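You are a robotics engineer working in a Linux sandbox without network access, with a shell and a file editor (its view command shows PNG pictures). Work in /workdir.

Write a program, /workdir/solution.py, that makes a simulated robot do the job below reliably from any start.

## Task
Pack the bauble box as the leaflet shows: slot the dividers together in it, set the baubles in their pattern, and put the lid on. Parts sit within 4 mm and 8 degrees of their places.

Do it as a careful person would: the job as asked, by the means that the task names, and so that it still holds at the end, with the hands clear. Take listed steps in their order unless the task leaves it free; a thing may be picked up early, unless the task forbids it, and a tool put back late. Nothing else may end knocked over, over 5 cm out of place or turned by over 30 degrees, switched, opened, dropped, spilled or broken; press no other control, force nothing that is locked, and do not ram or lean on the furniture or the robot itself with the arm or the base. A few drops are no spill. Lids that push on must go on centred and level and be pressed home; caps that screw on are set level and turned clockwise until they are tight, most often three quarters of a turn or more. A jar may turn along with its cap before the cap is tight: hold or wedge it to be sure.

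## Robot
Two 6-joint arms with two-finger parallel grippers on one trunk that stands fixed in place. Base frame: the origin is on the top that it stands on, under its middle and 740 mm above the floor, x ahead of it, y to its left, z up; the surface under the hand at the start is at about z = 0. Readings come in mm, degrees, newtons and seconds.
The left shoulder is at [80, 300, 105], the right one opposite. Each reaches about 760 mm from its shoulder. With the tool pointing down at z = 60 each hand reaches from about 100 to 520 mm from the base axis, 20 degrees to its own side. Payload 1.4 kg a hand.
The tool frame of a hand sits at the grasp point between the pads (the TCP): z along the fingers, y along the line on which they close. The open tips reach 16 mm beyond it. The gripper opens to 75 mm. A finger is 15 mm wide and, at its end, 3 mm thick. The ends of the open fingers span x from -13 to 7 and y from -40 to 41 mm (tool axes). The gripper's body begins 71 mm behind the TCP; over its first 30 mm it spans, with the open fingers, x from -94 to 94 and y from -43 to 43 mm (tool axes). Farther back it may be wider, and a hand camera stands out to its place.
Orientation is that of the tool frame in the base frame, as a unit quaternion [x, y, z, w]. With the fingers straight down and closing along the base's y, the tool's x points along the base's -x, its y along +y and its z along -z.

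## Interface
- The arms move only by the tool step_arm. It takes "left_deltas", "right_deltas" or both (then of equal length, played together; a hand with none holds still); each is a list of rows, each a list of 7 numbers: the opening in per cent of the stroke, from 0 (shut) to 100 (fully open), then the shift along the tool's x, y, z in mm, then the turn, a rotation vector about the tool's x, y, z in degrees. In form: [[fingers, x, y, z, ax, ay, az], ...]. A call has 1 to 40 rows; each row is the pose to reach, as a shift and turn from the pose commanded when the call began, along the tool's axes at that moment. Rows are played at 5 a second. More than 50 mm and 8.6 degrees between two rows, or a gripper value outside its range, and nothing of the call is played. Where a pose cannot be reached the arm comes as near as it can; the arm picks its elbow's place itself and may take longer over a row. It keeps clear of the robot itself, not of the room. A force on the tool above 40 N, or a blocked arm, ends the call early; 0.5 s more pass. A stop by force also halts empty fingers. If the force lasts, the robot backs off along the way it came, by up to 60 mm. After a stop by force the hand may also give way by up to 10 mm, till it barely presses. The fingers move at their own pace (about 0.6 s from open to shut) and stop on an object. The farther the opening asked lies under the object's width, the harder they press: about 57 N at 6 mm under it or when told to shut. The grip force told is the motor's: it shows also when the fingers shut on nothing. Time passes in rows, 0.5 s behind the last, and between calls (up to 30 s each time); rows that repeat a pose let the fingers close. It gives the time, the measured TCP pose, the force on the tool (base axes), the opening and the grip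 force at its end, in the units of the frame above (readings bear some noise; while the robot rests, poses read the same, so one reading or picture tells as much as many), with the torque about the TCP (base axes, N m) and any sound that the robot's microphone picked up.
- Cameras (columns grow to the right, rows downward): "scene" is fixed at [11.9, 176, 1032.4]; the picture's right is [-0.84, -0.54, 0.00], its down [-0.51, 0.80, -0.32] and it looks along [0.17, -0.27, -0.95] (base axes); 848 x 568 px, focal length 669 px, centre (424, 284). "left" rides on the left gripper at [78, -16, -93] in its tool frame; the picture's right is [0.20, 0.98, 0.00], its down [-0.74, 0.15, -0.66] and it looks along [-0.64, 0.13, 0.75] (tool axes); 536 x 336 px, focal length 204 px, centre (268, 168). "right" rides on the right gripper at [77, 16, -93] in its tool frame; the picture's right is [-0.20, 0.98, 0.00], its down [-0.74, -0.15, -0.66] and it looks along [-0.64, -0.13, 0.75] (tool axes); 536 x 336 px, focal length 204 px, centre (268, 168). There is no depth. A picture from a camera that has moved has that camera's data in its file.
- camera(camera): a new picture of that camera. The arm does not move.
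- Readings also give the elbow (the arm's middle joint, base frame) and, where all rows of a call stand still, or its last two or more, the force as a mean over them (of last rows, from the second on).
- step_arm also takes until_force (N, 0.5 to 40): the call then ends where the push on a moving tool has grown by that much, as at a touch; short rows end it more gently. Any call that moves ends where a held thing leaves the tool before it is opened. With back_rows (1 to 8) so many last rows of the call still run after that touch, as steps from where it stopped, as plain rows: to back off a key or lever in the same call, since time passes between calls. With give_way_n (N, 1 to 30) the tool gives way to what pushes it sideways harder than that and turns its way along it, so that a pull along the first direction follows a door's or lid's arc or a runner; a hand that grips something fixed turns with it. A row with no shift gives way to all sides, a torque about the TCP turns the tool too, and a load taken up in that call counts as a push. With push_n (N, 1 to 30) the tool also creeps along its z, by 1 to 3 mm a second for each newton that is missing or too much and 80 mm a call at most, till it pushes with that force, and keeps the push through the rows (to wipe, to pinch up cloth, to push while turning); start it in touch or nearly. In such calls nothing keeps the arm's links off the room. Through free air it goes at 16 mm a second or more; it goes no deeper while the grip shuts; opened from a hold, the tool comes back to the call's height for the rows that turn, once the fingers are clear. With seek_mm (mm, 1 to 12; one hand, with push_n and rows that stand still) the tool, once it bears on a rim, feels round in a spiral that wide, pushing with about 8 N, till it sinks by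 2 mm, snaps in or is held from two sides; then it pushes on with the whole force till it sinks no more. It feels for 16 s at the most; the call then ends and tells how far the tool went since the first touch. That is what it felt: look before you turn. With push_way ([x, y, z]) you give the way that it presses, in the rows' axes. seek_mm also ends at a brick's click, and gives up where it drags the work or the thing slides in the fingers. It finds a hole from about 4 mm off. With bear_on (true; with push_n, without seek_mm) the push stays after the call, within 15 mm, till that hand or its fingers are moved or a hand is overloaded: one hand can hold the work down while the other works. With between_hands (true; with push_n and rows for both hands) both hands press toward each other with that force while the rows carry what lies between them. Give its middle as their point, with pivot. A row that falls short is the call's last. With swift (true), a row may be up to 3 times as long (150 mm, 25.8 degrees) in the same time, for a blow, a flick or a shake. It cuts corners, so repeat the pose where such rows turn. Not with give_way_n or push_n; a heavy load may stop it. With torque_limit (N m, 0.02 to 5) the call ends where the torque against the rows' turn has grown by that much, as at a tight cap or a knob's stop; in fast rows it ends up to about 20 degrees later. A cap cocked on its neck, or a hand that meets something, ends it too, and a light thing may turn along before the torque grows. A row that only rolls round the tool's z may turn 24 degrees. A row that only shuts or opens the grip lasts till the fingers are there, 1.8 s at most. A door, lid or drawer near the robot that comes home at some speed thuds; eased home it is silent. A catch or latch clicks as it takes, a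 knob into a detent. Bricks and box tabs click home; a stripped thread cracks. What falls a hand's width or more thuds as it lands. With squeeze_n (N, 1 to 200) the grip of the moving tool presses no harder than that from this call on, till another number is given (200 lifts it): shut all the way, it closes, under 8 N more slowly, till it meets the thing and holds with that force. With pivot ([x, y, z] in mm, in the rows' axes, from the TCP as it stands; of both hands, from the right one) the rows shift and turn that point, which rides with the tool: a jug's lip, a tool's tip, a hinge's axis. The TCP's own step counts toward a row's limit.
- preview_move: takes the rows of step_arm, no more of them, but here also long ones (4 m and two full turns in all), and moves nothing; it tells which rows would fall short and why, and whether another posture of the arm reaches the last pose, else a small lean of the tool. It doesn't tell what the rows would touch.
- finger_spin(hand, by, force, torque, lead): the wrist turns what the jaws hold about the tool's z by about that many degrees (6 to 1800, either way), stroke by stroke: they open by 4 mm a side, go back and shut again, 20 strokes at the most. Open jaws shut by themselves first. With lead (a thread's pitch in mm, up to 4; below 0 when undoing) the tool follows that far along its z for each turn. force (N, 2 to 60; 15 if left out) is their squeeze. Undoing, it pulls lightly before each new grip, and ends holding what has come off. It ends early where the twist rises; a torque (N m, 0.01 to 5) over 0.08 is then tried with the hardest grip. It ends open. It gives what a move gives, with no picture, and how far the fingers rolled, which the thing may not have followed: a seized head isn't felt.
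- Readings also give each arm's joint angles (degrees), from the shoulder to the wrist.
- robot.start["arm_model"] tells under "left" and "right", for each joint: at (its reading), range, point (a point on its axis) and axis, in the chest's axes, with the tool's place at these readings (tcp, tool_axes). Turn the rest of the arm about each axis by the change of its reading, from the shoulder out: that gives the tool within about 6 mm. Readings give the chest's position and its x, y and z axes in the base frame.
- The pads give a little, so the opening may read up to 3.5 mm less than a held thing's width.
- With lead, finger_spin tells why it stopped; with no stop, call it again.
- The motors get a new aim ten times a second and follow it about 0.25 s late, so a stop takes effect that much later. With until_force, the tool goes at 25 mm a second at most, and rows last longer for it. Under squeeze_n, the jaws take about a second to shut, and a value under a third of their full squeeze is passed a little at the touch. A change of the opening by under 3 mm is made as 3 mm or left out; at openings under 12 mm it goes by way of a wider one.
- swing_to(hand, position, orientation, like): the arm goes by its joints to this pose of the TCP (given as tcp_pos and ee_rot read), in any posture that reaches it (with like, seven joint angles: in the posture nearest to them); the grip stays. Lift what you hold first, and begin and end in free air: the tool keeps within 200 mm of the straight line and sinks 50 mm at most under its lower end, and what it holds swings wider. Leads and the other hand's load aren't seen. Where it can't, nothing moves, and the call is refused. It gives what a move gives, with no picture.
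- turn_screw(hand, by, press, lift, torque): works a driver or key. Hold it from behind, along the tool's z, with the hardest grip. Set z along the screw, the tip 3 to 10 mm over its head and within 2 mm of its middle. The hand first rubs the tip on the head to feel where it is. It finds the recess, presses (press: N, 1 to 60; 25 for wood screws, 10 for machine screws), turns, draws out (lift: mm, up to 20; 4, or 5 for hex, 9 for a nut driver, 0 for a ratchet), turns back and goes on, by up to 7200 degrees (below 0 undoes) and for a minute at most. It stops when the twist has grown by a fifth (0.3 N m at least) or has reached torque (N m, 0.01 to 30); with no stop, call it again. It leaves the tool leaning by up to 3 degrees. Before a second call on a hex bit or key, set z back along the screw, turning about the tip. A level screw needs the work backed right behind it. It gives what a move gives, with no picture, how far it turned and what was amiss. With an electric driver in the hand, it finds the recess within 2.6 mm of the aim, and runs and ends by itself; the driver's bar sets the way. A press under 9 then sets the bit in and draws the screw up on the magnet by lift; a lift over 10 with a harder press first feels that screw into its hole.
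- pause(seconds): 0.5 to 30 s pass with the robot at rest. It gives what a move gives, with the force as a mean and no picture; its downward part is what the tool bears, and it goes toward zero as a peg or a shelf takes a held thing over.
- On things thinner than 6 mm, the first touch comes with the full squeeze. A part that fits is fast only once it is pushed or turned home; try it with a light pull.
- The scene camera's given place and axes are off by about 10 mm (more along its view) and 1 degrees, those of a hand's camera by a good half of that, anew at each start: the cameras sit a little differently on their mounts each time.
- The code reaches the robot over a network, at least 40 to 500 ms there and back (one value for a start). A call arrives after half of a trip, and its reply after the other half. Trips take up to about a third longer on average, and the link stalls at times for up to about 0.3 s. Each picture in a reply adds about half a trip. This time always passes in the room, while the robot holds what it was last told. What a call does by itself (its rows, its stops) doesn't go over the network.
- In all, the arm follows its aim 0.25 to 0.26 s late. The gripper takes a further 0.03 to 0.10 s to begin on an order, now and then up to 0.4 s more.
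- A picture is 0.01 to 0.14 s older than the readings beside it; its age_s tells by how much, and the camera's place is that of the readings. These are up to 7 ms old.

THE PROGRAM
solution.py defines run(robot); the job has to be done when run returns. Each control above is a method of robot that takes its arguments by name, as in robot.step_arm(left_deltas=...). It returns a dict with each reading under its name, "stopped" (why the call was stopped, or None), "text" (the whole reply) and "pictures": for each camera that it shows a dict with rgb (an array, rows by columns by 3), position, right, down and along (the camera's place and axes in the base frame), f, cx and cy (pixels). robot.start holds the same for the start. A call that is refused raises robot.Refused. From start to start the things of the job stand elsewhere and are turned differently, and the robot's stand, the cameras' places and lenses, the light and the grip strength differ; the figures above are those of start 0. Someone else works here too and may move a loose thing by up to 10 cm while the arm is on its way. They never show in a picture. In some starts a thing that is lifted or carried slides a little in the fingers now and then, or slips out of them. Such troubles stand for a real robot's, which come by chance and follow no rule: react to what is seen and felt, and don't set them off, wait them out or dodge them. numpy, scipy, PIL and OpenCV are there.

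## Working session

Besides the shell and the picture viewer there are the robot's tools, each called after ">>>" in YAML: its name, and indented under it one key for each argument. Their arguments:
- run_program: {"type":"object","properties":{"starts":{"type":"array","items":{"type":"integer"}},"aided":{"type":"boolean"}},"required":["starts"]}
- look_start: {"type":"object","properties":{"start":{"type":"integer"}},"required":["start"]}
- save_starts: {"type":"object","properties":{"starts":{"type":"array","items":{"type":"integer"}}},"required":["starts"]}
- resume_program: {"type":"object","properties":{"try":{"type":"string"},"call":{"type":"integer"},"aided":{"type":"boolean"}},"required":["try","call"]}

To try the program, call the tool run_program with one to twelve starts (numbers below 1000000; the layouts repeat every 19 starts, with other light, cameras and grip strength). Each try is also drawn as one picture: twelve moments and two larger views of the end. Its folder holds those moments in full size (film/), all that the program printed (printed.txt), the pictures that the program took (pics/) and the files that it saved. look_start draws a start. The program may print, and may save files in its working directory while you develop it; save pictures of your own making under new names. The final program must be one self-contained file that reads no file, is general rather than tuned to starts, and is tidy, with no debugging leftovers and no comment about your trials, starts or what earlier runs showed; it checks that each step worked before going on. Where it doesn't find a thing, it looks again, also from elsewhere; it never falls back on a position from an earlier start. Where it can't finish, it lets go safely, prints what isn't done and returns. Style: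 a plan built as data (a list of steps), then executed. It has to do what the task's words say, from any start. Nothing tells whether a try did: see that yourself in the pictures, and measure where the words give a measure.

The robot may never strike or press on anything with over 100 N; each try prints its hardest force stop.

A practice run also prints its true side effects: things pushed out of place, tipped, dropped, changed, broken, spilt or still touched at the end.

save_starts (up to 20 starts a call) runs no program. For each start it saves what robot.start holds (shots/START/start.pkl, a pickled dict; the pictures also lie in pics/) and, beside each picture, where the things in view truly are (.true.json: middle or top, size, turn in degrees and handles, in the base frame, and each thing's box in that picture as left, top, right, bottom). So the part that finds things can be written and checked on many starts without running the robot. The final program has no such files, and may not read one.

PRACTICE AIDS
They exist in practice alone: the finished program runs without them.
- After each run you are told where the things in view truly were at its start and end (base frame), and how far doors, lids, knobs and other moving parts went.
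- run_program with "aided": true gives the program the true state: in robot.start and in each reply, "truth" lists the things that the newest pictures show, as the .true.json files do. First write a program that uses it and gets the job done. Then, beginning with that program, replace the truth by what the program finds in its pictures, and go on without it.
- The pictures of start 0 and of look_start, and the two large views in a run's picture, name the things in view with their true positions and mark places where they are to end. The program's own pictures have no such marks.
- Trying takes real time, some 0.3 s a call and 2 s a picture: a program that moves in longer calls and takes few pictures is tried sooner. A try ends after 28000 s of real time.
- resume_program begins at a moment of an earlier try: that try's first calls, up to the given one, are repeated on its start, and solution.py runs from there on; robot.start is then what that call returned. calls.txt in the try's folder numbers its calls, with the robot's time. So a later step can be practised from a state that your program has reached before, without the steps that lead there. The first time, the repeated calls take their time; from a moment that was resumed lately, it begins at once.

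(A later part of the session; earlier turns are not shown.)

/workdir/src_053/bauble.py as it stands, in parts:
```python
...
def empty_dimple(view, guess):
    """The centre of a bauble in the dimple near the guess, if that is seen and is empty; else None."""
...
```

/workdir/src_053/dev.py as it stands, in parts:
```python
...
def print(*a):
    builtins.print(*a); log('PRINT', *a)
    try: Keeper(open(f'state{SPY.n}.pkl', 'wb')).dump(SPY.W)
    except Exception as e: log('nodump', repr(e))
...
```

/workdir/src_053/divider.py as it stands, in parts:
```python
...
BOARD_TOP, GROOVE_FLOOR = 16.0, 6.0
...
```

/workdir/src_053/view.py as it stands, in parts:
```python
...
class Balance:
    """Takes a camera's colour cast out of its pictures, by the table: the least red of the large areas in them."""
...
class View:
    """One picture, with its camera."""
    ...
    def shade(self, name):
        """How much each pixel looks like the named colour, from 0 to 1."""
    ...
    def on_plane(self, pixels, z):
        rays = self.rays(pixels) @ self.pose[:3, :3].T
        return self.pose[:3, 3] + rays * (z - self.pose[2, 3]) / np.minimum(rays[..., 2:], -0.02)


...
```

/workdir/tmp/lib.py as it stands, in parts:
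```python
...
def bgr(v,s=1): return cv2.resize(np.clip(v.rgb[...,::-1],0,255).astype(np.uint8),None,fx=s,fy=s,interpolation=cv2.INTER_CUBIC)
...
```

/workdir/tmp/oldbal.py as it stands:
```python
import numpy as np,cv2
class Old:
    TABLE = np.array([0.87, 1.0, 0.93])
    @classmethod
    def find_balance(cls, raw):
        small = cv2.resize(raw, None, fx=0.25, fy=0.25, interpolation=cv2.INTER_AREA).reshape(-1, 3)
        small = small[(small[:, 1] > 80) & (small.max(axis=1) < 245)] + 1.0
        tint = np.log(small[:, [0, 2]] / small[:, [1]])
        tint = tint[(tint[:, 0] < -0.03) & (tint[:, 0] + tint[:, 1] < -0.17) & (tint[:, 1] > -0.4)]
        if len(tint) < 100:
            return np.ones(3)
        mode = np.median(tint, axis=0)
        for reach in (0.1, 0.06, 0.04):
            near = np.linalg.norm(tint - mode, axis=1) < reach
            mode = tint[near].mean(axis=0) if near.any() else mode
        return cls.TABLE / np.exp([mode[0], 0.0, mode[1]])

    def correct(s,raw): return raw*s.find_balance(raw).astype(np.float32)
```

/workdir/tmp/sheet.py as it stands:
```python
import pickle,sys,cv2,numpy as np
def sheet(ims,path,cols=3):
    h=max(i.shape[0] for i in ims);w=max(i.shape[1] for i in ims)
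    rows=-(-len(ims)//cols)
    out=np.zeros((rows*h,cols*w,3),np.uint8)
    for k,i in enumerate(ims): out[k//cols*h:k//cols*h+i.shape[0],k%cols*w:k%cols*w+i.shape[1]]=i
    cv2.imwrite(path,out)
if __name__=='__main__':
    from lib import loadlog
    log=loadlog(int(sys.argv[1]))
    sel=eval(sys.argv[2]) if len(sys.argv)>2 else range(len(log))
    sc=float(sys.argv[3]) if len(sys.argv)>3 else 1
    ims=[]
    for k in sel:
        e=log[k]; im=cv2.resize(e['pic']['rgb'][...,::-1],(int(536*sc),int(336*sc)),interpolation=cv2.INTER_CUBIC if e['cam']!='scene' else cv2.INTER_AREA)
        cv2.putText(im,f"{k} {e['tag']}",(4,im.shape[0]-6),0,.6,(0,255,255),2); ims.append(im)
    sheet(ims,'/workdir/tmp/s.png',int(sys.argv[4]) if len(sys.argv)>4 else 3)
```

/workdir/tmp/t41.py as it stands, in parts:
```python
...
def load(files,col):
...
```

View /workdir/tmp/s.png

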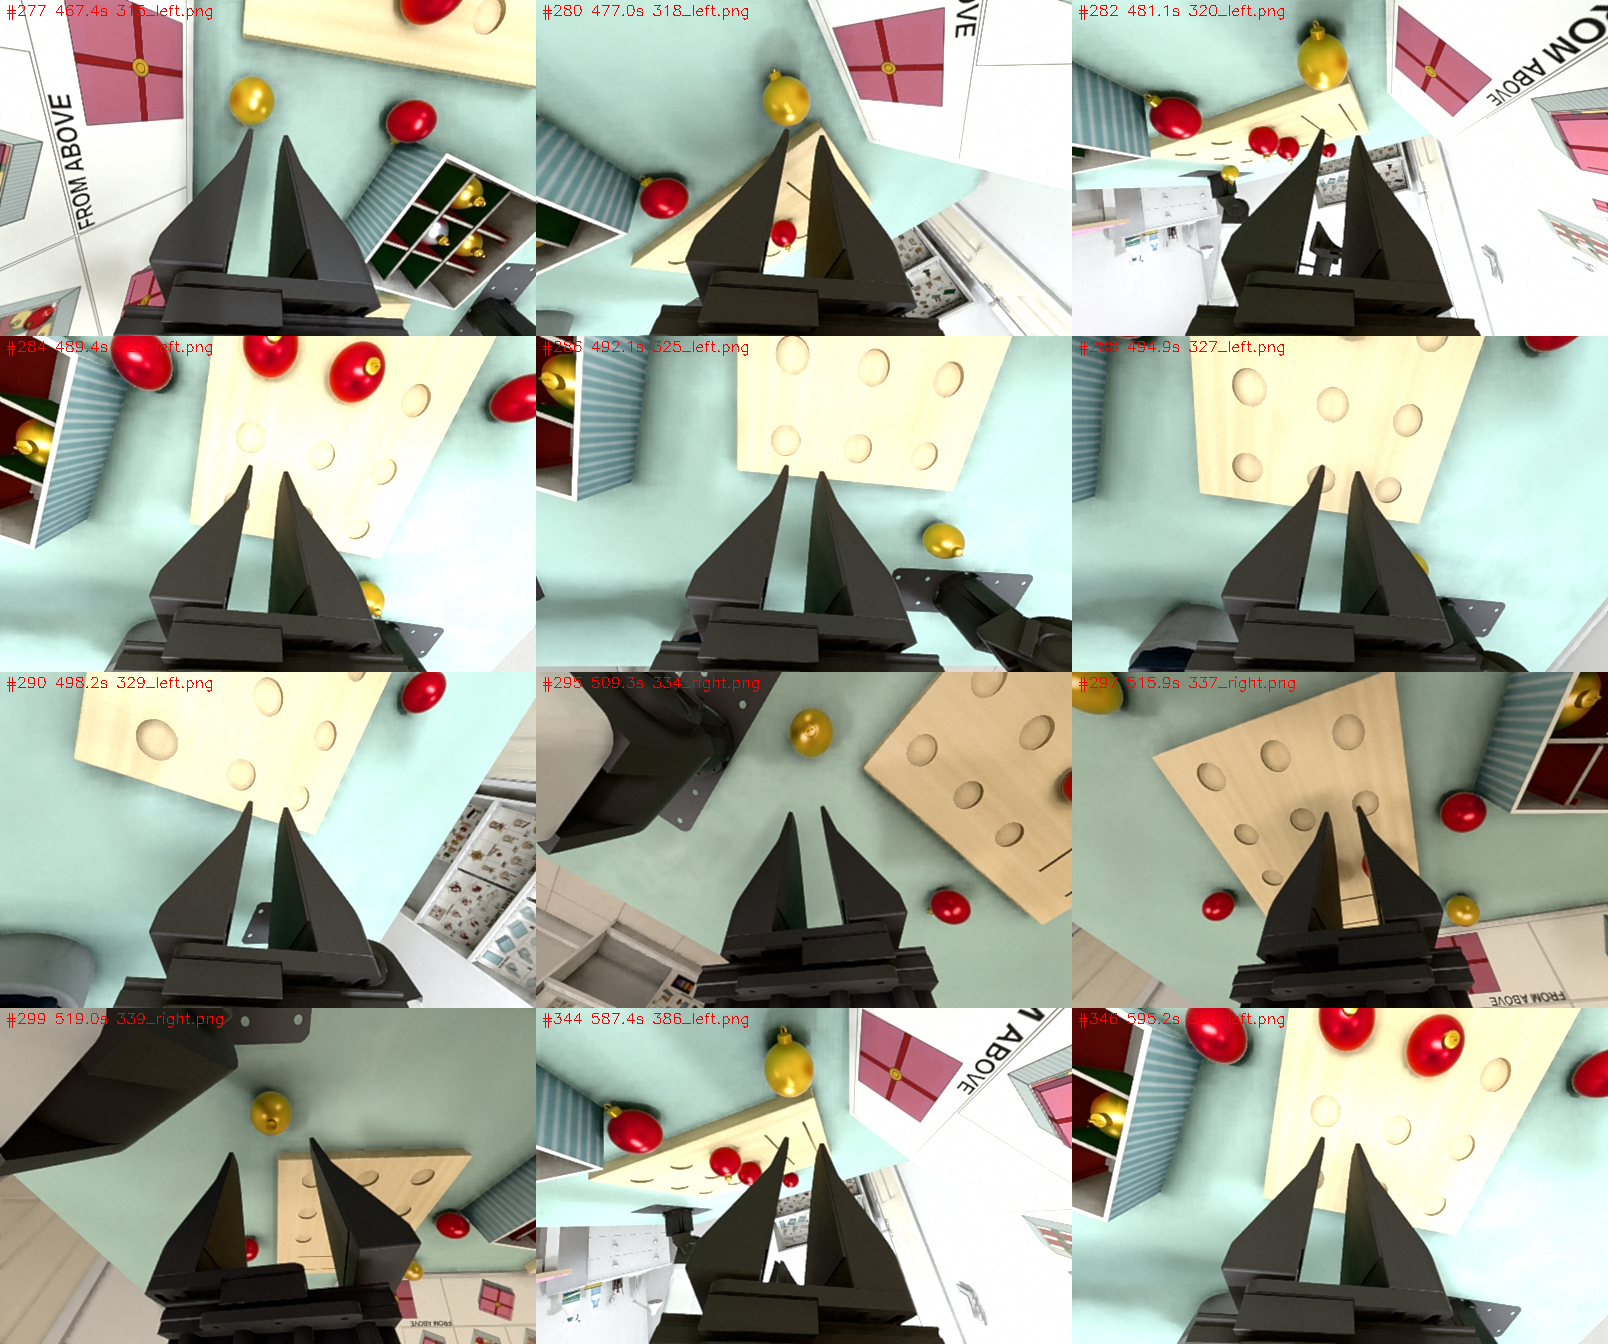

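```bash
cd /workdir; cat src/view.py; cat src/bauble.py
```

```text
# Pictures and their colours.

CELL = 3.0
MAP = np.stack(np.meshgrid(np.arange(-30.0, 650.0, CELL), np.arange(-650.0, 750.0, CELL), indexing="ij"), axis=2)


def ramp(value, low, high):
    return np.clip((value - low) / (high - low), 0.0, 1.0)


def picture_pose(picture):
    axes = np.column_stack([picture["right"], picture["down"], picture["along"]])
    return frame(Rotation.from_matrix(axes).as_matrix(), picture["position"])


class Balance:
    """Takes a camera's colour cast out of its pictures, by the table: the least red of the large areas in them."""

    TABLE = np.array([0.87, 1.0, 0.93])

    def __init__(self):
        self.tints = np.log(self.TABLE[None, ::2])

    def correct(self, raw):
        small = cv2.resize(raw, None, fx=0.25, fy=0.25, interpolation=cv2.INTER_AREA).reshape(-1, 3)
        small = small[(small[:, 1] > 80) & (small.max(axis=1) < 245)] + 1.0
        latest = np.log(small[:, ::2] / small[:, 1:2])
        self.tints = np.r_[self.tints, latest[::5]]
        mode = np.median(self.tints[self.tints[:, 0] <= np.percentile(self.tints[:, 0], 20)], axis=0)
        for tints, reach in itertools.product((self.tints, latest), (0.06, 0.04)):
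            near = np.linalg.norm(tints - mode, axis=1) < reach
            mode = tints[near].mean(axis=0) if near.sum() > 100 else mode
        rgb = raw * np.float32(self.TABLE / np.exp([mode[0], 0.0, mode[1]]))
        return np.where(raw > 252, rgb.max(axis=2, keepdims=True), rgb)


class View:
    """One picture, with its camera."""

    def __init__(self, picture, balance, opening):
        self.rgb = balance.correct(np.asarray(picture["rgb"], np.float32))
        self.pose, self.opening = picture_pose(picture), opening
        self.f = float(picture["f"])
        self.centre = np.array([picture["cx"] - 0.5, picture["cy"] - 0.5])
        self.height, self.width = self.rgb.shape[:2]
        self.soft = cv2.GaussianBlur(self.rgb, (0, 0), 0.7)
        r, g, b = np.moveaxis(self.soft + 6.0, 2, 0)
        self.warm, self.blue, self.top = np.log(r / g), np.log(b / g), self.soft.max(axis=2)
        self.table = (np.hypot(self.warm + 0.135, self.blue + 0.07) < 0.075) & (self.top > 45)
        self.level = float(np.percentile(g[self.table], 70)) if self.table.sum() > 500 else 180.0
        self.grey, self.rosy = self.rgb @ np.float32([0.4, 0.5, 0.1]), self.rgb @ np.float32([0.5, -1.0, 0.5])
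        self.maps = {}

    def shade(self, name):
        """How much each pixel looks like the named colour, from 0 to 1."""
        if name not in self.maps:
            warm, blue, light = self.warm, self.blue, self.top / self.level
            self.maps[name] = {
                "red": lambda: ramp(warm, 0.55, 0.95) * ramp(blue, -0.9, -0.6),
                "green": lambda: ramp(-warm, 0.25, 0.45) * ramp(-blue, 0.15, 0.35),
                "gold": lambda: ramp(-blue, 0.6, 0.9) * ramp(-warm, -0.9, -0.65) * ramp(warm, -0.25, -0.1),
                "silver": lambda: ramp(light, 0.36, 0.48) * ramp(blue, -0.085, -0.045) * ramp(warm, -0.115, -0.075)
                * ramp(-warm, -0.14, -0.08) * ramp(-blue, -0.16, -0.1),
                "wood": lambda: ramp(warm, 0.0, 0.05) * ramp(-warm, -0.35, -0.25) * ramp(-blue, 0.14, 0.2)
                * ramp(blue, -0.65, -0.5),
                "pink": lambda: ramp(warm, 0.2, 0.32) * ramp(-warm, -1.0, -0.8) * ramp(blue, 0.02, 0.1),
                "pale": lambda: ramp(light, 0.55, 0.8) * ramp(blue, -0.26, -0.18) * ramp(warm, -0.11, -0.04)
                * ramp(-warm, -0.3, -0.2),
                "plain": lambda: ramp(light, 0.25, 0.4) * ramp(blue, -0.24, -0.17) * ramp(warm, -0.09, -0.03)
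                * ramp(-warm, -0.3, -0.2),
                "black": lambda: ramp(-light, -0.5, -0.38) * ramp(-np.hypot(warm, blue), -0.55, -0.4),
            }[name]().astype(np.float32)
        return self.maps[name]

    def pixels(self, points):
        """Pixels of points given in the camera's frame."""
        points = np.asarray(points, float)
        return self.centre + self.f * points[..., :2] / np.maximum(points[..., 2:], 0.01)

    def rays(self, pixels):
        flat = (np.asarray(pixels, float) - self.centre) / self.f
        rays = np.concatenate([flat, np.ones_like(flat[..., :1])], axis=-1)
        return rays / np.linalg.norm(rays, axis=-1, keepdims=True)

    def inside(self, pixels, border=2.0):
        return ((pixels[..., 0] > border) & (pixels[..., 0] < self.width - 1 - border)
                & (pixels[..., 1] > border) & (pixels[..., 1] < self.height - 1 - border))

    def project(self, points):
        """Pixels of points given in the base frame."""
        return self.pixels(apply(inverse(self.pose), points))

    def covered(self):
        """Where the hand hides the view."""
        if "covered" not in self.maps:
            rows, columns = np.indices(self.top.shape) - self.centre[::-1, None, None]
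            hand = (rows > -62) & (np.abs(columns) < 62 + 1.2 * self.opening + 0.85 * rows)
            _, labels = cv2.connectedComponents(np.uint8(hand & (self.shade("black") > 0.5)))
            rooted = np.isin(labels, labels[-3:, 150:-150]) & (labels > 0)
            self.maps["covered"] = cv2.dilate(rooted.astype(np.float32), np.ones((5, 5), np.uint8))
        return self.maps["covered"]

    def hide(self, points):
        """Counts what lies behind a convex thing, or a stack of them, given by its corners, as hidden too."""
        for corners in np.reshape(points, (-1,) + points.shape[-2:]):
            outline = cv2.convexHull(np.int32(np.clip(self.project(corners), -2000, 2000)))
            cv2.polylines(cv2.fillConvexPoly(self.covered(), outline, 1.0), [outline], True, 1.0, 5)

    def clear(self, pixels):
        return self.inside(pixels) & (sample(self.covered(), pixels) < 0.5)

    def from_above(self, image, z):
        """An image laid out on the level plane at height z, on the cells of MAP, and where it is in sight."""
        seen = apply(inverse(self.pose), np.concatenate([MAP, np.full(MAP.shape[:2] + (1,), z)], axis=2))
        pixels = self.pixels(seen)
        steep = self.pose[2, 3] - z > 0.42 * np.linalg.norm(seen, axis=2)
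        sight = (seen[..., 2] > 20) & steep & self.clear(pixels)
        return sample(image, pixels) * sight, sight.astype(np.float32)

    def on_plane(self, pixels, z):
        rays = self.rays(pixels) @ self.pose[:3, :3].T
        return self.pose[:3, 3] + rays * (z - self.pose[2, 3]) / np.minimum(rays[..., 2:], -0.02)


def sample(image, pixels):
    """Bilinear samples of an image at an array of pixels."""
    flat = np.asarray(pixels, np.float32).reshape(-1, 2)
    padded = np.zeros((-(-max(len(flat), 1) // 512) * 512, 2), np.float32)
    padded[:len(flat)] = flat
    out = cv2.remap(image, padded.reshape(-1, 512, 2), None, cv2.INTER_LINEAR, borderMode=cv2.BORDER_REPLICATE)
    return out.reshape((-1,) + image.shape[2:])[:len(flat)].reshape(np.shape(pixels)[:-1] + image.shape[2:])


# Seeing the baubles.

BALL, CAP_MIDDLE, CAP_RIMS = 18.0, 21.5, ((23.5, 4.5, 2.4), (18.0, 5.0, 1.6))
ON_TABLE, IN_DIMPLE, IN_BOX, PERCHED = 18.0, 30.0, 22.0, (52.0, 68.0)
LOOKS = {"silver": 18.8, "gold": 18.5, "red": 18.3}


class Sphere:
    """A ball's outline fitted in a picture; its distance comes from the outline's size.

    A silver ball mirrors the ground at its rim, and a gold one the walls of its cell, so faint, sharp edges of the
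    expected size count for them.
    """

    def __init__(self, view, guess, colour, reach=0.4, hidden=None, boxed=False):
        self.view, self.colour, self.boxed = view, colour, boxed
        self.mirror = colour == "silver" or (colour == "gold" and boxed)
        seen, radius = apply(inverse(view.pose), guess), LOOKS["silver" if self.mirror else colour]
        way, size = unit(seen), radius / np.sqrt(max(seen @ seen - radius ** 2, 1.0))
        ring = rz(np.arange(0.0, 360.0, 6.0))[:, :2, 0]
        for span in (reach, 0.12):
            axes = turn_onto(way)
            pixel = way[2] ** 1.5 / (view.f * size)
            span = max(span, 2.5 * pixel)
            steps = np.linspace(1 - span, 1 + span, 2 * int(span / max(0.5 * pixel, 0.012)) + 1)
            strength, sight = self.edges(axes, size, ring, steps, pixel)
            if hidden is not None:
                sight = sight & ~hidden(guess + (radius + 0.5) * ring @ (view.pose[:3, :3] @ axes).T[:2])
                strength = strength * sight[:, None]
            shift, grown, on_edge = self.circle(strength, ring, steps, span, pixel)
            way, size = unit(axes @ np.r_[size * shift, 1.0]), size * grown
        self.sight, self.support = sight.mean(), on_edge.sum() / max(sight.sum(), 1)
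        self.ray, distance = view.pose[:3, :3] @ way, radius * np.sqrt(1 + size ** -2.0)
        self.doubt = distance * np.hypot(0.25 * pixel, 0.006) / max(self.sight * self.support, 0.1)
        self.centre = self.free = view.pose[:3, 3] + distance * self.ray
        inner = np.multiply.outer([0.15, 0.3, 0.45, 0.6, 0.75], size * ring)
        pixels = view.pixels(np.dstack([inner, np.ones(inner.shape[:2])]) @ turn_onto(way).T)
        clear, light = view.clear(pixels), sample(view.soft, pixels).min(axis=2)
        self.filled = (sample(view.shade(colour), pixels) * clear)[2::2].sum() / max(clear[2::2].sum(), 30)
        self.filled += 0.12 * self.mirror
        self.dull = self.mirror and (light * clear).max() < 1.22 * max(np.median(light), 0.76 * view.level)

    def edges(self, axes, size, ring, steps, pixel):
        """Strength of the outline along each spoke, and which spokes are in sight."""
        def spots(radii):
            flat = size * ring[:, None, :] * radii[None, :, None]
            return self.view.pixels(np.concatenate([flat, np.ones_like(flat[..., :1])], axis=2) @ axes.T)

        view, inner, outer = self.view, spots(steps - 0.8 * pixel), spots(steps + 0.8 * pixel)
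        change = (sample(view.soft, outer) - sample(view.soft, inner)) / view.level
        shade = view.shade(self.colour)
        within, beyond = sample(shade, spots(steps - 2.5 * pixel)), sample(shade, spots(steps + 2.5 * pixel))
        if self.mirror:
            slow = median_filter(change, (1, 2 * int(3.0 * pixel / (steps[1] - steps[0])) + 1, 1), mode="mirror")
            change = uniform_filter1d(change - 0.75 * slow, 3, axis=0, mode="wrap")
            strength = 4.0 * np.linalg.norm(change, axis=2) * (1.0 - 0.7 * beyond)
        else:
            strength = np.linalg.norm(change - 0.7 * change.mean(axis=2, keepdims=True), axis=2)
            strength *= (1.0 + within - beyond) * (0.3 + 0.7 * np.minimum(2 * within, 1.0))
        sight = view.clear(outer)
        return strength * sight, sight[:, len(steps) // 2]

    def circle(self, strength, ring, steps, span, pixel):
        """The circle that runs along most edges: its shift and size, and the spokes that bear it out."""
        index, pitch = np.arange(len(ring)), steps[1] - steps[0]
        shifts, sizes = (17, np.linspace(-0.1, 0.1, 3)) if self.mirror else (11, np.linspace(-0.4, 0.4, 7))
        tries = span * grid(*[np.linspace(-0.75, 0.75, shifts)] * 2, sizes).T
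        basis = np.c_[ring, np.ones(len(ring))]
        width = 2 * int(0.075 * span / pitch) + 1
        votes = cv2.dilate(np.minimum(strength, 0.2).astype(np.float32), np.ones((1, width), np.uint8))
        spots = np.rint((tries @ basis.T + span) / pitch).astype(int)
        total = (votes[index, np.clip(spots, 0, len(steps) - 1)] * (spots >= 0) * (spots < len(steps))).sum(axis=1)
        best = tries[np.argmax(total * (1 - 0.1 * np.sum(tries ** 2, axis=1) / span ** 2))]
        for window in (max(0.2 * span, 1.5 * pixel), 1.5 * pixel, 1.2 * pixel):
            near = np.abs(steps - 1 - (basis @ best)[:, None]) <= window + pitch
            peak = np.clip(np.argmax(strength * near, axis=1), 1, len(steps) - 2)
            before, top, after = (strength[index, peak + k] for k in (-1, 0, 1))
            found = steps[peak] - 1 + 0.5 * pitch * np.clip((after - before) / (2 * top - before - after + 1e-6), -1, 1)
            good = (top > 0.04) & (top >= before) & (top >= after)
            for _ in range(3):
                weight = good * np.minimum(top, 0.2) / (1 + ((found - basis @ best) / (0.5 * window)) ** 2) ** 2
                best = best + np.linalg.solve(basis.T @ (basis * weight[:, None]) + 0.01 * np.eye(3),
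                                              basis.T @ (weight * (found - basis @ best)))
        return best[:2], 1 + best[2], good & (np.abs(found - basis @ best) < max(0.7 * pixel, 0.025))

    def at_height(self, z, doubt=1.0):
        """Its centre, with the distance weighed against a known height."""
        along = (z - self.free[2]) / min(self.ray[2], -0.05)
        return self.free + self.ray * along * self.doubt ** 2 / (self.doubt ** 2 + (doubt / self.ray[2]) ** 2)

    def sound(self, low, high):
        """Whether this looks like a bauble that rests between these heights."""
        slack = 4.0 + 3.0 * self.doubt * abs(self.ray[2])
        return (self.sight > 0.45 and self.support > 0.55 and self.filled > 0.5 and self.doubt < 25.0
                and low - slack < self.free[2] < high + slack)


def find_spheres(view, colour, allowed, heights=(ON_TABLE, IN_DIMPLE)):
    """All baubles of a colour in a picture, within the allowed cells of the map and between two heights."""
    laid, _ = view.from_above(view.shade(colour), np.mean(heights))
    distance = CELL * np.hypot(*np.meshgrid(*[np.arange(-12, 13)] * 2))
    disc, ring = np.float32(distance < 15), np.float32(np.abs(distance - 31) < 4)
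    score, found = cv2.filter2D(laid, -1, disc / disc.sum() - 0.7 * ring / ring.sum()) * allowed, []
    for _ in range(16):
        cell = np.unravel_index(np.argmax(score), score.shape)
        if score[cell] < 0.38:
            break
        score[np.linalg.norm(MAP - MAP[cell], axis=2) < 22] = 0.0
        sphere = Sphere(view, np.r_[MAP[cell], np.mean(heights)], colour)
        new = all(angle_between(sphere.ray, other.ray) > 1.5 for other in found)
        if new and sphere.sound(*heights) and not sphere.dull:
            found.append(sphere)
    return found


def cap_axes(count=6000):
    """Evenly spread ways that the cap of a resting bauble can point."""
    z = np.linspace(1.0, -0.58, count)
    return rz(137.508 * np.arange(count))[:, :, 0] * np.sqrt(1 - z ** 2)[:, None] + z[:, None] * UP


CAP_AXES = cap_axes()


def blurred(image, width):
    return cv2.GaussianBlur(np.float32(image), (0, 0), width)


def fine_detail(light, where):
    """How much sharp detail that runs in no one direction lies around each pixel; highlights and edges have little."""
    sharp = blurred(light, 1.0)
    for _ in range(2):
        sharp = sharp - blurred(sharp, 1.7)
    down, right = np.gradient(sharp)
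    mean, directed = blurred((down ** 2 + right ** 2) * where, 5.0), (down + 1j * right) ** 2 * where
    return np.sqrt(np.maximum(mean - 1.1 * np.hypot(blurred(directed.real, 5.0), blurred(directed.imag, 5.0)), 0.0))


def cap_evidence(sphere, reach):
    """How much the picture speaks for a cap at each of CAP_AXES: by its colour or detail, and by its two rims."""
    view, seen = sphere.view, apply(inverse(sphere.view.pose), sphere.centre)
    distance, axes = np.linalg.norm(seen), turn_onto(seen)
    spots = np.stack(np.meshgrid(*[np.arange(-34.0, 34.1, 0.5)] * 2), axis=2)
    pixels = view.pixels(np.dstack([spots, np.full(spots.shape[:2], distance)]) @ axes.T)
    radii = np.linalg.norm(spots, axis=2)
    sight = cv2.erode(np.float32(view.clear(pixels)), np.ones((7, 7), np.uint8)) * (radii < reach)
    beyond = radii - LOOKS[sphere.colour]
    yellow, warm = -sample(view.blue, pixels), sample(view.warm, pixels)
    light, golden = np.log(sample(view.grey, pixels) + 20.0), ramp(-warm, -0.8, -0.55) * ramp(warm, -0.2, -0.05)
    if sphere.colour == "gold":
        detail = fine_detail(light, sight * ramp(yellow, 0.25, 0.45) * golden)
        front = 1.3 * (detail / max(detail[beyond < 7.0].max(), 0.007)) ** 2 - 0.3 * blurred(sight, 6.0)
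        back = front * ramp(beyond, -3.0, 1.0)
    else:
        inner = ramp(yellow, *((0.15, 0.35) if sphere.colour == "red" or sphere.boxed else (0.25, 0.5))) * golden
        ground = np.percentile(yellow[np.abs(beyond - 10.0) < 3.0], 70)
        outer = ramp(yellow - max(ground, 0.1), 0.1, 0.35) * golden * (beyond > 1.0)
        lone = 1.0 - ramp(cv2.filter2D(np.float32(outer * (beyond > 9.5)), -1, disc(24)), 0.03, 0.12)
        outer = (1.6 * outer * lone - 0.15 * (beyond > 1.0)) * sight
        front, back = (cv2.filter2D(np.float32(part), -1, disc(12))
                       for part in (outer + (1.7 * inner - 0.6) * sight * (beyond <= 1.0), outer))

    def at(image, points):
        return sample(np.float32(image), (points[..., :2] * distance / (distance + points[..., 2:]) + 34.0) * 2.0)

    ways = CAP_AXES @ view.pose[:3, :3] @ axes
    facing = ramp(-ways[:, 2], -0.25, 0.15)
    evidence = facing * at(front, CAP_MIDDLE * ways) + (1.0 - facing) * at(back, CAP_MIDDLE * ways)
    across = unit(np.cross(ways, [0.0, 1.0, 0.001]))
    ring = rz(np.arange(0.0, 360.0, 18.0))[:, :2, 0] @ np.stack([across, np.cross(ways, across)], axis=1)
    along = np.exp(2j * np.angle(np.cross(ways[:, None], ring) @ [1, 1j, 0]))
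    down, right = np.gradient(blurred(light, 0.7) - blurred(light, 3.0))
    runs = (down - 1j * right) ** 2 / (down ** 2 + right ** 2 + 0.02 ** 2) * sight
    rims = sum(weight * at(blurred(part(runs), 0.8), height * ways[:, None] + radius * ring) * part(along)
               for height, radius, weight in CAP_RIMS for part in (np.real, np.imag)).mean(axis=1)
    return evidence + rims * ramp(-ways[:, 2], 0.3, 0.6) * ramp(evidence, 0.0, 0.4)


def disc(radius):
    shape = cv2.getStructuringElement(cv2.MORPH_ELLIPSE, (2 * radius + 1,) * 2).astype(np.float32)
    return shape / shape.sum()


def best_axis(evidence):
    top = evidence.max()
    near = CAP_AXES @ CAP_AXES[np.argmax(evidence)] > 0.9
    return unit(np.maximum(evidence - top + 0.1 * max(top, 0.1), 0.0) * near @ CAP_AXES)


DIMPLE = 14.0


def empty_dimple(view, guess):
    """The centre of a bauble in the dimple near the guess, if that is seen and is empty; else None."""
    spots = guess[:2] + np.stack(np.meshgrid(*[np.arange(-30.0, 31.0)] * 2, indexing="ij"), axis=2)
    pixels = view.project(np.dstack([spots, np.full(spots.shape[:2], BOARD_TOP)]))
    light = cv2.GaussianBlur(np.log(sample(view.grey, pixels) + 20.0), (0, 0), 0.8)
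    wood = np.float32(sample(view.shade("wood"), pixels) * view.clear(pixels))
    slope = np.gradient(light)[0] + 1j * np.gradient(light)[1]
    doubled = slope ** 2 / (np.abs(slope) ** 2 + 0.012 ** 2)
    offsets = np.arange(-17, 18)[:, None] + 1j * np.arange(-17, 18)
    ring = np.maximum(1.0 - np.abs(np.abs(offsets) - DIMPLE) / 1.8, 0.0)
    ring = ring / ring.sum() * np.exp(2j * np.angle(offsets))
    score = sum(cv2.filter2D(np.float32(part(doubled)), -1, np.float32(part(ring))) for part in (np.real, np.imag))
    score *= (cv2.filter2D(wood, -1, disc(17)) > 0.8) & (np.linalg.norm(spots - guess[:2], axis=2) < 9)
    return np.r_[spots[score == score.max()][0], IN_DIMPLE] if score.max() > 0.22 else None


def occupant(view, centre, hidden):
    """The colour of the bauble in a cell of the box, if the picture shows one there."""
    pixels = view.project(centre + grid(range(-9, 10, 2), range(-9, 10, 2), (0,)).T)
    sight = view.clear(pixels) & ~hidden(view.on_plane(pixels, BOX_FLOOR + 0.5))
    if sight.mean() < 0.8:
        return None
    for colour in ("red", "gold"):
        if sample(view.shade(colour), pixels)[sight].mean() > 0.5:
            return colour
    steep = angle_between(view.pose[:3, 3] - centre, UP) < 22.0
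    return "silver" if steep and np.log(sample(view.top, pixels)[sight] + 10.0).std() > 0.22 else None
```

```bash
cd /workdir; cat tmp/lib.py; ls runs/053_start226/pics | sed -n '1,12p'; cat runs/053_start226/pics/323_left.json; cat src/dev.py
```

```text
import pickle,json,glob,os,sys
for _f in open('/workdir/src/ORDER').read().split():
    if os.path.exists(f'/workdir/src/{_f}'): exec(compile(open(f'/workdir/src/{_f}').read(),_f,'exec'))
from sheet import sheet
np.set_printoptions(precision=2,suppress=True,linewidth=200)
def start(i): return pickle.load(open(f'/workdir/shots/{i}/start.pkl','rb'))
def truth(i,c='scene'): return json.load(open(f'/workdir/shots/{i}/pics/000_{c}.true.json'))['things']
def loadlog(r,name='log'):
    f=open(glob.glob(f'/workdir/runs/{r:03d}_*/{name}.pkl')[0],'rb'); out=[]
    try:
        while True: out.append(pickle.load(f))
    except (EOFError,pickle.UnpicklingError): pass
    out=out[0] if isinstance(out[0],list) else out
    if name=='log':
        B={c:Balance() for c in ('left','right','scene')}
        for e in out: e['bal']=B[e['cam']]
    return out
from oldbal import Old
def vw(e,bal=None):
    v=View(e['pic'],bal or e.get('bal') or Old(),e.get('opening') or 75.); v.pose=e['camera']; v.tool=e['tool']; return v
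def bgr(v,s=1): return cv2.resize(np.clip(v.rgb[...,::-1],0,255).astype(np.uint8),None,fx=s,fy=s,interpolation=cv2.INTER_CUBIC)
def dots(im,px,s=1,col=(0,255,255),r=1):
    for p in np.reshape(px,(-1,2)):
        if abs(p).max()<3000: cv2.circle(im,(int(round(((p[0]+.5)*s-.5)*16)),int(round(((p[1]+.5)*s-.5)*16))),r*16,col,-1,cv2.LINE_AA,4)
def label(im,t): cv2.putText(im,str(t),(4,im.shape[0]-6),0,.55,(0,255,255),2); return im
000_left.json
000_left.png
000_right.json
000_right.png
000_scene.json
000_scene.png
006_left.json
006_left.png
009_left.json
009_left.png
011_left.json
011_left.png
{"position": [331.2, -60.9, 205.1], "right": [0.1298, -0.9908, -0.037], "down": [-0.9059, -0.1337, 0.4019], "along": [-0.4031, -0.0187, -0.915], "f": 204.5, "cx": 268.0, "cy": 168.0, "age_s": 0.048}

import pickle, time, builtins, traceback
np.set_printoptions(precision=1, suppress=True, linewidth=200)
_log = None; LAST = {}
def log(*a):
    builtins.print(f'{SPY.t:6.1f} #{SPY.n} p{SPY.pics}', *a, file=_log); _log.flush()
class Keeper(pickle.Pickler):
    def persistent_id(s, o):
        if o is SPY or o is SPY._r: return 'robot'
        if isinstance(o, type) and globals().get(o.__name__) is o: return 'G:' + o.__name__
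        if isinstance(o, Step): return f'S:{PLAN.index(o)}'
        if callable(o) and not isinstance(o, type) and getattr(o, '__name__', '') == 'misses_of': return 'none'
def print(*a):
    builtins.print(*a); log('PRINT', *a)
    try: Keeper(open(f'state{SPY.n}.pkl', 'wb')).dump(SPY.W)
    except Exception as e: log('nodump', repr(e))
class Spy:
    """development only: logs every call"""
    def __init__(s, robot):
        s._r, s.start, s.Refused = robot, robot.start, robot.Refused
        s.truth, s.t, s.last = robot.start.get('truth'), robot.start['t'], robot.start
        s.f = open('log.pkl', 'wb'); s.calls = open('moves.pkl', 'wb'); s.n = 0; s.tags = []; s.W = None; s.pics = 0
    def __getattr__(s, name):
        def call(**kw):
            r = getattr(s._r, name)(**kw); s.n += 1; tag = '/'.join(s.tags[-2:])
            s.t = r.get('t', s.t)
            if name == 'camera':
                s.truth = r.get('truth'); c = kw['camera']; a = s.W.arms.get(c)
                pickle.dump(dict(tag=tag, cam=c, call=s.n, pic=r['pictures'][c], truth=s.truth, read=a and a.read, slack=a and a.slack, tool=a and a.pose,
                    camera=a and a.pose @ a.mount, given=a and a.given_mount, opening=a and a.opening, box=s.W.box,
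                    held=a and a.held and (a.held.thing.name, a.held.in_hand)), s.f); s.f.flush(); s.pics += 1
            elif name != 'preview_move':
                s.last = r
                pickle.dump((s.n, name, tag, kw, {k: v for k, v in r.items() if k not in ('pictures', 'truth')}), s.calls); s.calls.flush()
                extra = [l for l in r['text'].split('\n') if l and not l.startswith(('left_', 'right_', 'chest', 't:', 'stops so far', 'head pan')) and 'joints allow' not in l]
                if extra or r.get('stopped'): log('   !', r.get('stopped'), *extra)
            return r
        return call
def true_of(thing, pose):
    T = [t for t in SPY.truth or [] if thing.NAME in t['name'] and 'box' not in t['name'] and (thing.NAME == 'lid' or thing.colour in t['name'])]
    if not T: return ''
    c = apply(pose, [0, 0, {'divider': 20, 'bauble': 3, 'lid': 21}[thing.NAME]])
    t = min(T, key=lambda t: np.linalg.norm(t['centre'] - c))
    yaw = '' if thing.NAME == 'bauble' else f" dyaw {wrap(yaw_of(pose) - t['yaw'], 90):.1f}"
    return f"| est-true {c - t['centre']} tilt {angle_between(pose[:3, 2], UP):.0f}/{t['tilt']}{yaw}"
def in_box(thing, place):
    B = [t for t in SPY.truth or [] if t['name'] == 'bauble box']
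    if not B: return ''
    yaw = yaw_of(SPY.W.box); box = flat_pose(*B[0]['centre'][:2], 0, yaw + wrap(B[0]['yaw'] - yaw, 90))
    return 'SLOT' + true_of(thing, box @ place)
def spy_on(owner, name, after=None, tag=True):
    f = owner[name] if isinstance(owner, dict) else getattr(owner, name)
    def g(*a, **k):
        if tag: SPY.tags.append(name)
        r = 'EXC'
        try:
            r = f(*a, **k); return r
        finally:
            if tag: SPY.tags.pop()
            if after:
                try: after(r, *a, **k)
                except Exception as e: log('devlog', name, repr(e))
    if isinstance(owner, dict): owner[name] = g
    else: setattr(owner, name, g)
def _box(r, W, view, **k):
    B = [t for t in SPY.truth or [] if t['name'] == 'bauble box']
    if r is None: log('    box not seen')
    elif not B or np.linalg.norm(r[:2, 3] - B[0]['centre'][:2]) > 2 or abs(r[2, 3]) > 1.5: log('    box', r[:3, 3], f'yaw {yaw_of(r):.1f} tilt {angle_between(r[:3, 2], UP):.1f} lanes {W.lanes:.1f}', *[(t['centre'], t['yaw']) for t in B])
def _held(r, g):
    p = g.arm.pose @ g.in_hand; t = g.thing; x = ''
    if t.NAME == 'divider': x = 'SLID' if g.slid() else ''
    log('    held', f'open {g.arm.opening}', g.in_hand[:3, 3], true_of(t, p), x)
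def _line(r, arm, *poses, **k):
    if SPY.tags[-1:] and SPY.tags[-1] in ('slide_home', 'wiggle', 'come_down') and np.abs(arm.pose[:3, 3] - poses[-1][:3, 3]).max() > 3.5: log('      line', SPY.tags[-1], f'z {poses[-1][2, 3]:.0f} miss', arm.pose[:3, 3] - poses[-1][:3, 3], offset_from(poses[-1], arm.pose)[:3], 'F', SPY.last[arm.side + '_force'])
_run = run
def run(robot):
    global SPY, _log
    _log = open('dev.txt', 'w'); SPY = Spy(robot); G = globals()
    init = World.__init__
    def init2(W, *a): SPY.W = W; init(W, *a)
    World.__init__ = init2
    spy_on(Sphere, '__init__', lambda r, s, *a, **k: LAST.update(sphere=s), False)
    spy_on(G, 'best_axis', lambda r, e: LAST.update(axis=f'{angle_between(r, UP):.0f} ev {e.max():.1f}'), False)
    spy_on(World, 'calibrate'); spy_on(World, 'search')
    spy_on(World, 'survey', lambda r, W: [log('known', t.name, t.place, true_of(t, t.pose)) for t in W.loose] + [log('leaflet', W.leaflet_foot, 'left edge', W.left_edge)])
    spy_on(World, 'see_box', _box, False)
    spy_on(World, 'inspect', lambda r, W, t: log('  inspect', t.name, r, t.place, true_of(t, t.pose)))
    spy_on(G, 'pick', lambda r, W, g: log('  pick', r, g.arm.side, g.thing.name, f'cost {g.cost:.0f} rel {angle_between(g.in_hand[:3, 2], -UP):.0f} open {g.arm.opening}', g.arm.joints))
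    spy_on(Grasp, 'look', _held, False)
    spy_on(G, 'bring_over', lambda r, W, g, p: log('  over', r is not None, g.arm.joints)); spy_on(G, 'put_down', lambda r, *a: log('  put_down', r))
    spy_on(G, 'roll_back', lambda r, *a: log('  roll_back', r)); spy_on(G, 'relay', lambda r, *a: log('  relay', r)); spy_on(G, 'come_down', lambda r, arm, pose, *a: log('     down', arm.pose[:3, 3] - pose[:3, 3]))
    spy_on(G, 'empty_dimple', lambda r, v, d: log('    dimple', d, r))
    spy_on(G, 'slide_home', lambda r, *a: log('  slide_home', r)); spy_on(G, 'wiggle'); spy_on(Arm, 'line', _line, False)
    spy_on(Arm, 'press', lambda r, arm, *a: log('      press', r[:3, 3], 'after', arm.pose[:3, 3]))
    for K in (Divider, Bauble, Lid):
        spy_on(K, 'refit', lambda r, t, W, v: log('    refit', r, t.place, true_of(t, t.pose), f'raw {angle_between(best_axis(t.evidence), UP):.0f} ev {t.evidence.max():.2f} ' + ' '.join(f'{getattr(LAST["sphere"], k):.2f}' for k in ('sight', 'support', 'filled')) if t.NAME == 'bauble' else ''), False)
        spy_on(K, 'sits', lambda r, t, W, p: log('  sits', r, LAST.get('axis') if t.NAME == 'bauble' else t.place, in_box(t, p)))
    def stop(r, W, s):
        if SPY.pics > 300: raise SystemError('too long')
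    _note = World.note
    def note(W, v): stop(0, 0, 0); _note(W, v)
    World.note = note
    spy_on(G, 'do', lambda r, W, s: log('STEP', s.name, r)); spy_on(World, 'box_stays', lambda r, W, v: log('    stays', r)); spy_on(G, 'recover', lambda r, *a, **k: log('  recover', r))
    if robot.start['t'] > 50:
        def resumed(W):
            W.calibrate(); T = {}
            for arm in W.arms.values():
                W.go(arm, np.array([10.0, 0, 95, 70, 90, 0])); arm.look(); T.update({(t['name'], tuple(t['centre'])): t for t in SPY.truth})
            SPY.camera(camera='scene'); T.update({(t['name'], tuple(t['centre'])): t for t in SPY.truth})
            B = [t for t in T.values() if t['name'] == 'bauble box'][0]; W.box = flat_pose(*B['centre'][:2], 0, B['yaw']); W.lanes = 1.0
            for step in PLAN:
                c = apply(W.box @ step.place, [0, 0, {'divider': 20, 'bauble': 3, 'lid': 21}[step.kind.NAME]])
                if any(step.kind.NAME in t['name'] and 'box' not in t['name'] and np.linalg.norm(c - t['centre']) < 6 for t in T.values()):
                    W.packed[step] = step.kind(step.colour, W.box @ step.place, 1.0); W.done.add(step)
            for t in json.load(open(f"/workdir/shots/{int(os.getcwd().split('start')[-1].split('_')[0]) % 19}/pics/000_scene.true.json"))['things']:
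                if 'divider' in t['name']: W.loose.append(Divider(t['name'].split()[0], flat_pose(*t['centre'][:2], 6, t['yaw'])))
            W.place_board('red'); W.place_board('green'); W.loose = []
            log('resumed with', len(W.packed), W.boards.keys()); W.search(W.all_known, 8)
        import json, os
        World.survey = resumed
    if robot.start['t'] > 50:
        SPY.start = dict(robot.start); SPY.start['pictures'] = {}
        for c in ('left', 'right'):
            r = robot.camera(camera=c); SPY.start['pictures'][c] = r['pictures'][c]
            for k, v in r.items():
                if k != 'pictures': SPY.start.setdefault(k, v)
        log('start keys', list(SPY.start))
    try: _run(SPY)
    except Exception: print(traceback.format_exc())
    builtins.print('end t', SPY.t, 'pics', SPY.pics)
```

```bash
cd /workdir/tmp; cat > t130.py <<'EOF'
from lib import *
d='/workdir/runs/053_start226/pics/'
bal=Balance(); V={}
for p in sorted(glob.glob(d+'*_left.png')):
    pic=json.load(open(p[:-3]+'json')); pic['rgb']=cv2.imread(p)[...,::-1]
    n=int(os.path.basename(p)[:3])
    v=View(pic,bal,18.0); V[n]=(v,pic['rgb'])
    if n>400: break
tiles=[]
for n,px in ((323,(250,101)),(325,(250,104)),(327,(260,68)),(329,(157,68))):
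    v,raw=V[n]; g=v.on_plane(np.array(px,float),BOARD_TOP)
    print(n,g,empty_dimple(v,g),'raw',raw[px[1],px[0]],raw[px[1]-25,px[0]+25],'warm',v.warm[px[1]-25,px[0]+25],'blue',v.blue[px[1]-25,px[0]+25],'top/level',v.top[px[1]-25,px[0]+25]/v.level)
    tiles+= [bgr(v), cv2.cvtColor(np.uint8(255*v.shade('wood')),cv2.COLOR_GRAY2BGR)]
cv2.imwrite('s.png',np.vstack([np.hstack(tiles[i:i+2]) for i in range(0,8,2)]))
EOF
python3 t130.py
```

```text
323 [309.5  -41.02  16.  ] None raw [255 255 245] [255 255 239] warm 0.0012929422 blue -0.10129893 top/level 1.098665
325 [250.76 -41.21  16.  ] None raw [255 255 223] [255 255 222] warm 0.0 blue -0.179475 top/level 1.101517
327 [ 314.37 -106.61   16.  ] None raw [253 250 198] [255 255 216] warm 6.7708585e-05 blue -0.21006198 top/level 1.0366645
329 [259.63 -34.86  16.  ] [259.63 -34.86  30.  ] raw [254 241 195] [255 255 230] warm 0.0 blue -0.14198889 top/level 1.1272221
```

View /workdir/tmp/s.png

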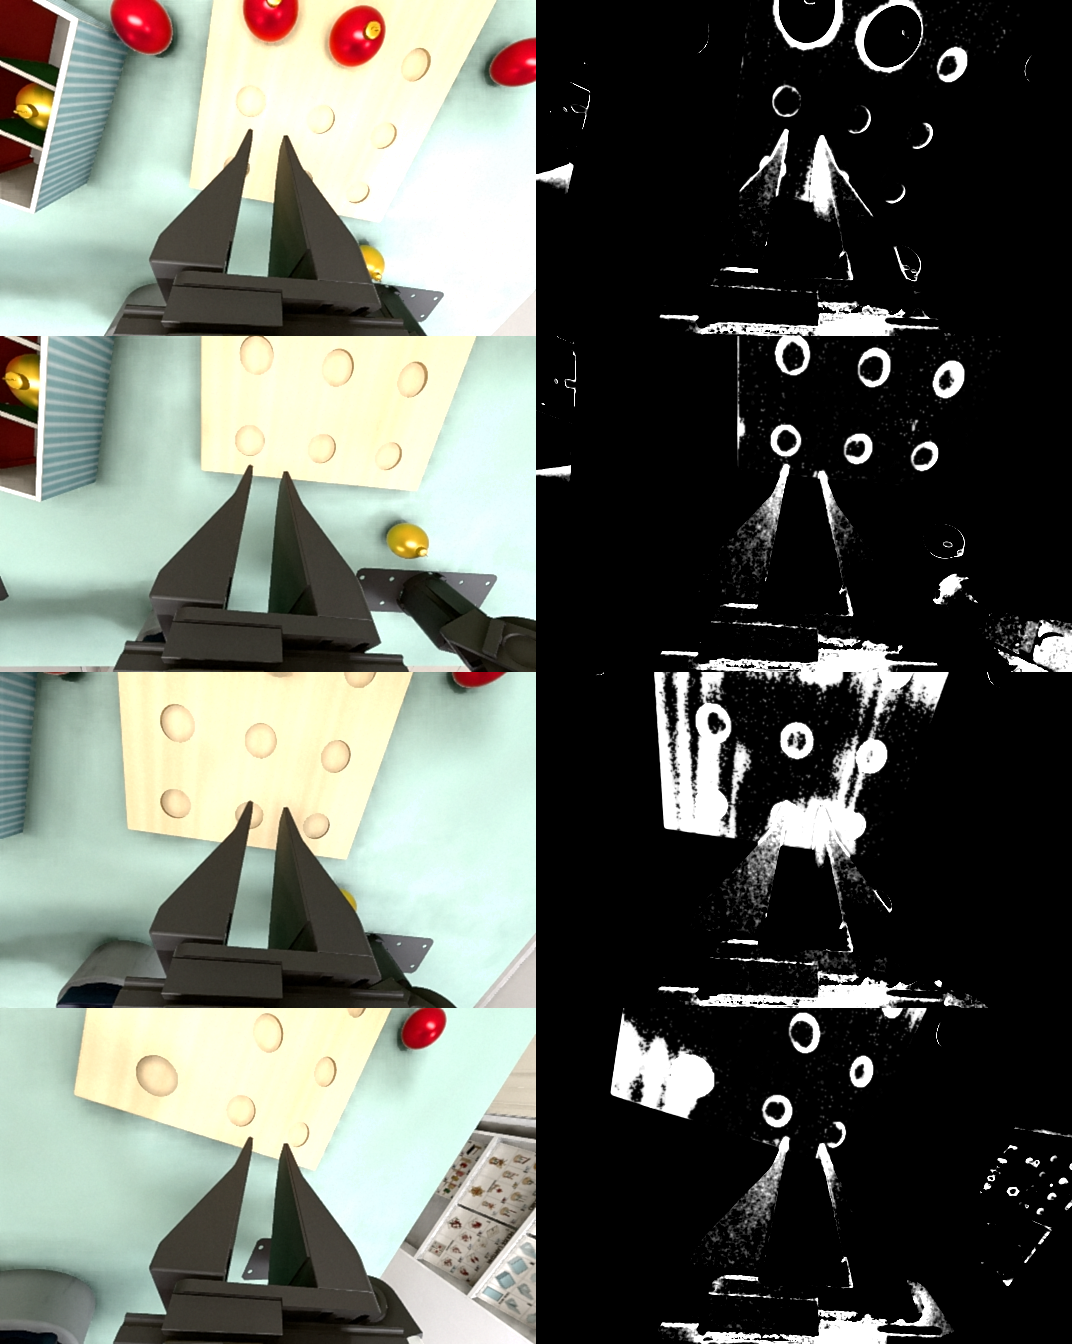

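```bash
cd /workdir; grep -n '"wood"' src/*.py | grep -v dev; cd tmp; cat > t131.py <<'EOF'
from lib import *
# share of clipped pixels and table level per camera, over all pictures of each logged run
rows=[]
for d in sorted(glob.glob('/workdir/runs/0[2-5][0-9]_start*')):
    for cam in ('left','right'):
        ps=sorted(glob.glob(f'{d}/pics/*_{cam}.png'))
        if len(ps)<8: continue
        cl=[];lv=[]
        for p in ps[1::max(len(ps)//8,1)]:
            im=cv2.imread(p)[::4,::4,::-1].astype(float)
            cl.append(((im[...,0]>252)&(im[...,1]>252)).mean())
            t=(im[...,1]>im[...,0]*1.04)&(im[...,1]>90)
            if t.sum()>300: lv.append(np.percentile(im[...,1][t],70))
        rows.append((np.median(lv) if lv else 0,np.mean(cl),os.path.basename(d),cam))
rows.sort(reverse=True)
print(len(rows)); 
for r in rows[:30]: print('%.0f %.2f %s %s'%r)
print(np.percentile([r[0] for r in rows],[0,5,25,50,75,95,100]))
EOF
python3 t131.py
```

```text
src/bauble.py:200:    wood = np.float32(sample(view.shade("wood"), pixels) * view.clear(pixels))
src/view.py:66:                "wood": lambda: ramp(warm, 0.0, 0.05) * ramp(-warm, -0.35, -0.25) * ramp(-blue, 0.14, 0.2)
src/world.py:257:        wood = view.from_above(view.shade("wood"), BOARD_TOP)[0]
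244
254 0.30 046_start102 left
254 0.29 043_start102 left
247 0.19 053_start226 left
244 0.17 047_start125 right
239 0.11 048_start125 right
233 0.10 035_start1018 left
224 0.02 021_start6 right
217 0.00 049_start219 left
216 0.05 035_start1031 right
215 0.02 027_start43 right
215 0.01 049_start216 right
215 0.00 029_start54 right
214 0.09 046_start53 left
213 0.03 035_start1018 right
213 0.00 046_start113 right
209 0.04 035_start1047 left
209 0.02 043_start107 right
208 0.03 046_start112 left
208 0.01 046_start114 right
208 0.00 027_start48 right
207 0.02 043_start101 right
206 0.01 048_start126 left
205 0.04 029_start53 left
205 0.03 047_start124 right
205 0.00 046_start116 right
205 0.00 022_start29 right
204 0.02 047_start121 left
204 0.01 043_start101 left
204 0.00 049_start218 right
204 0.00 046_start113 left
[  0.   158.57 176.5  184.25 194.12 214.27 254.  ]
```

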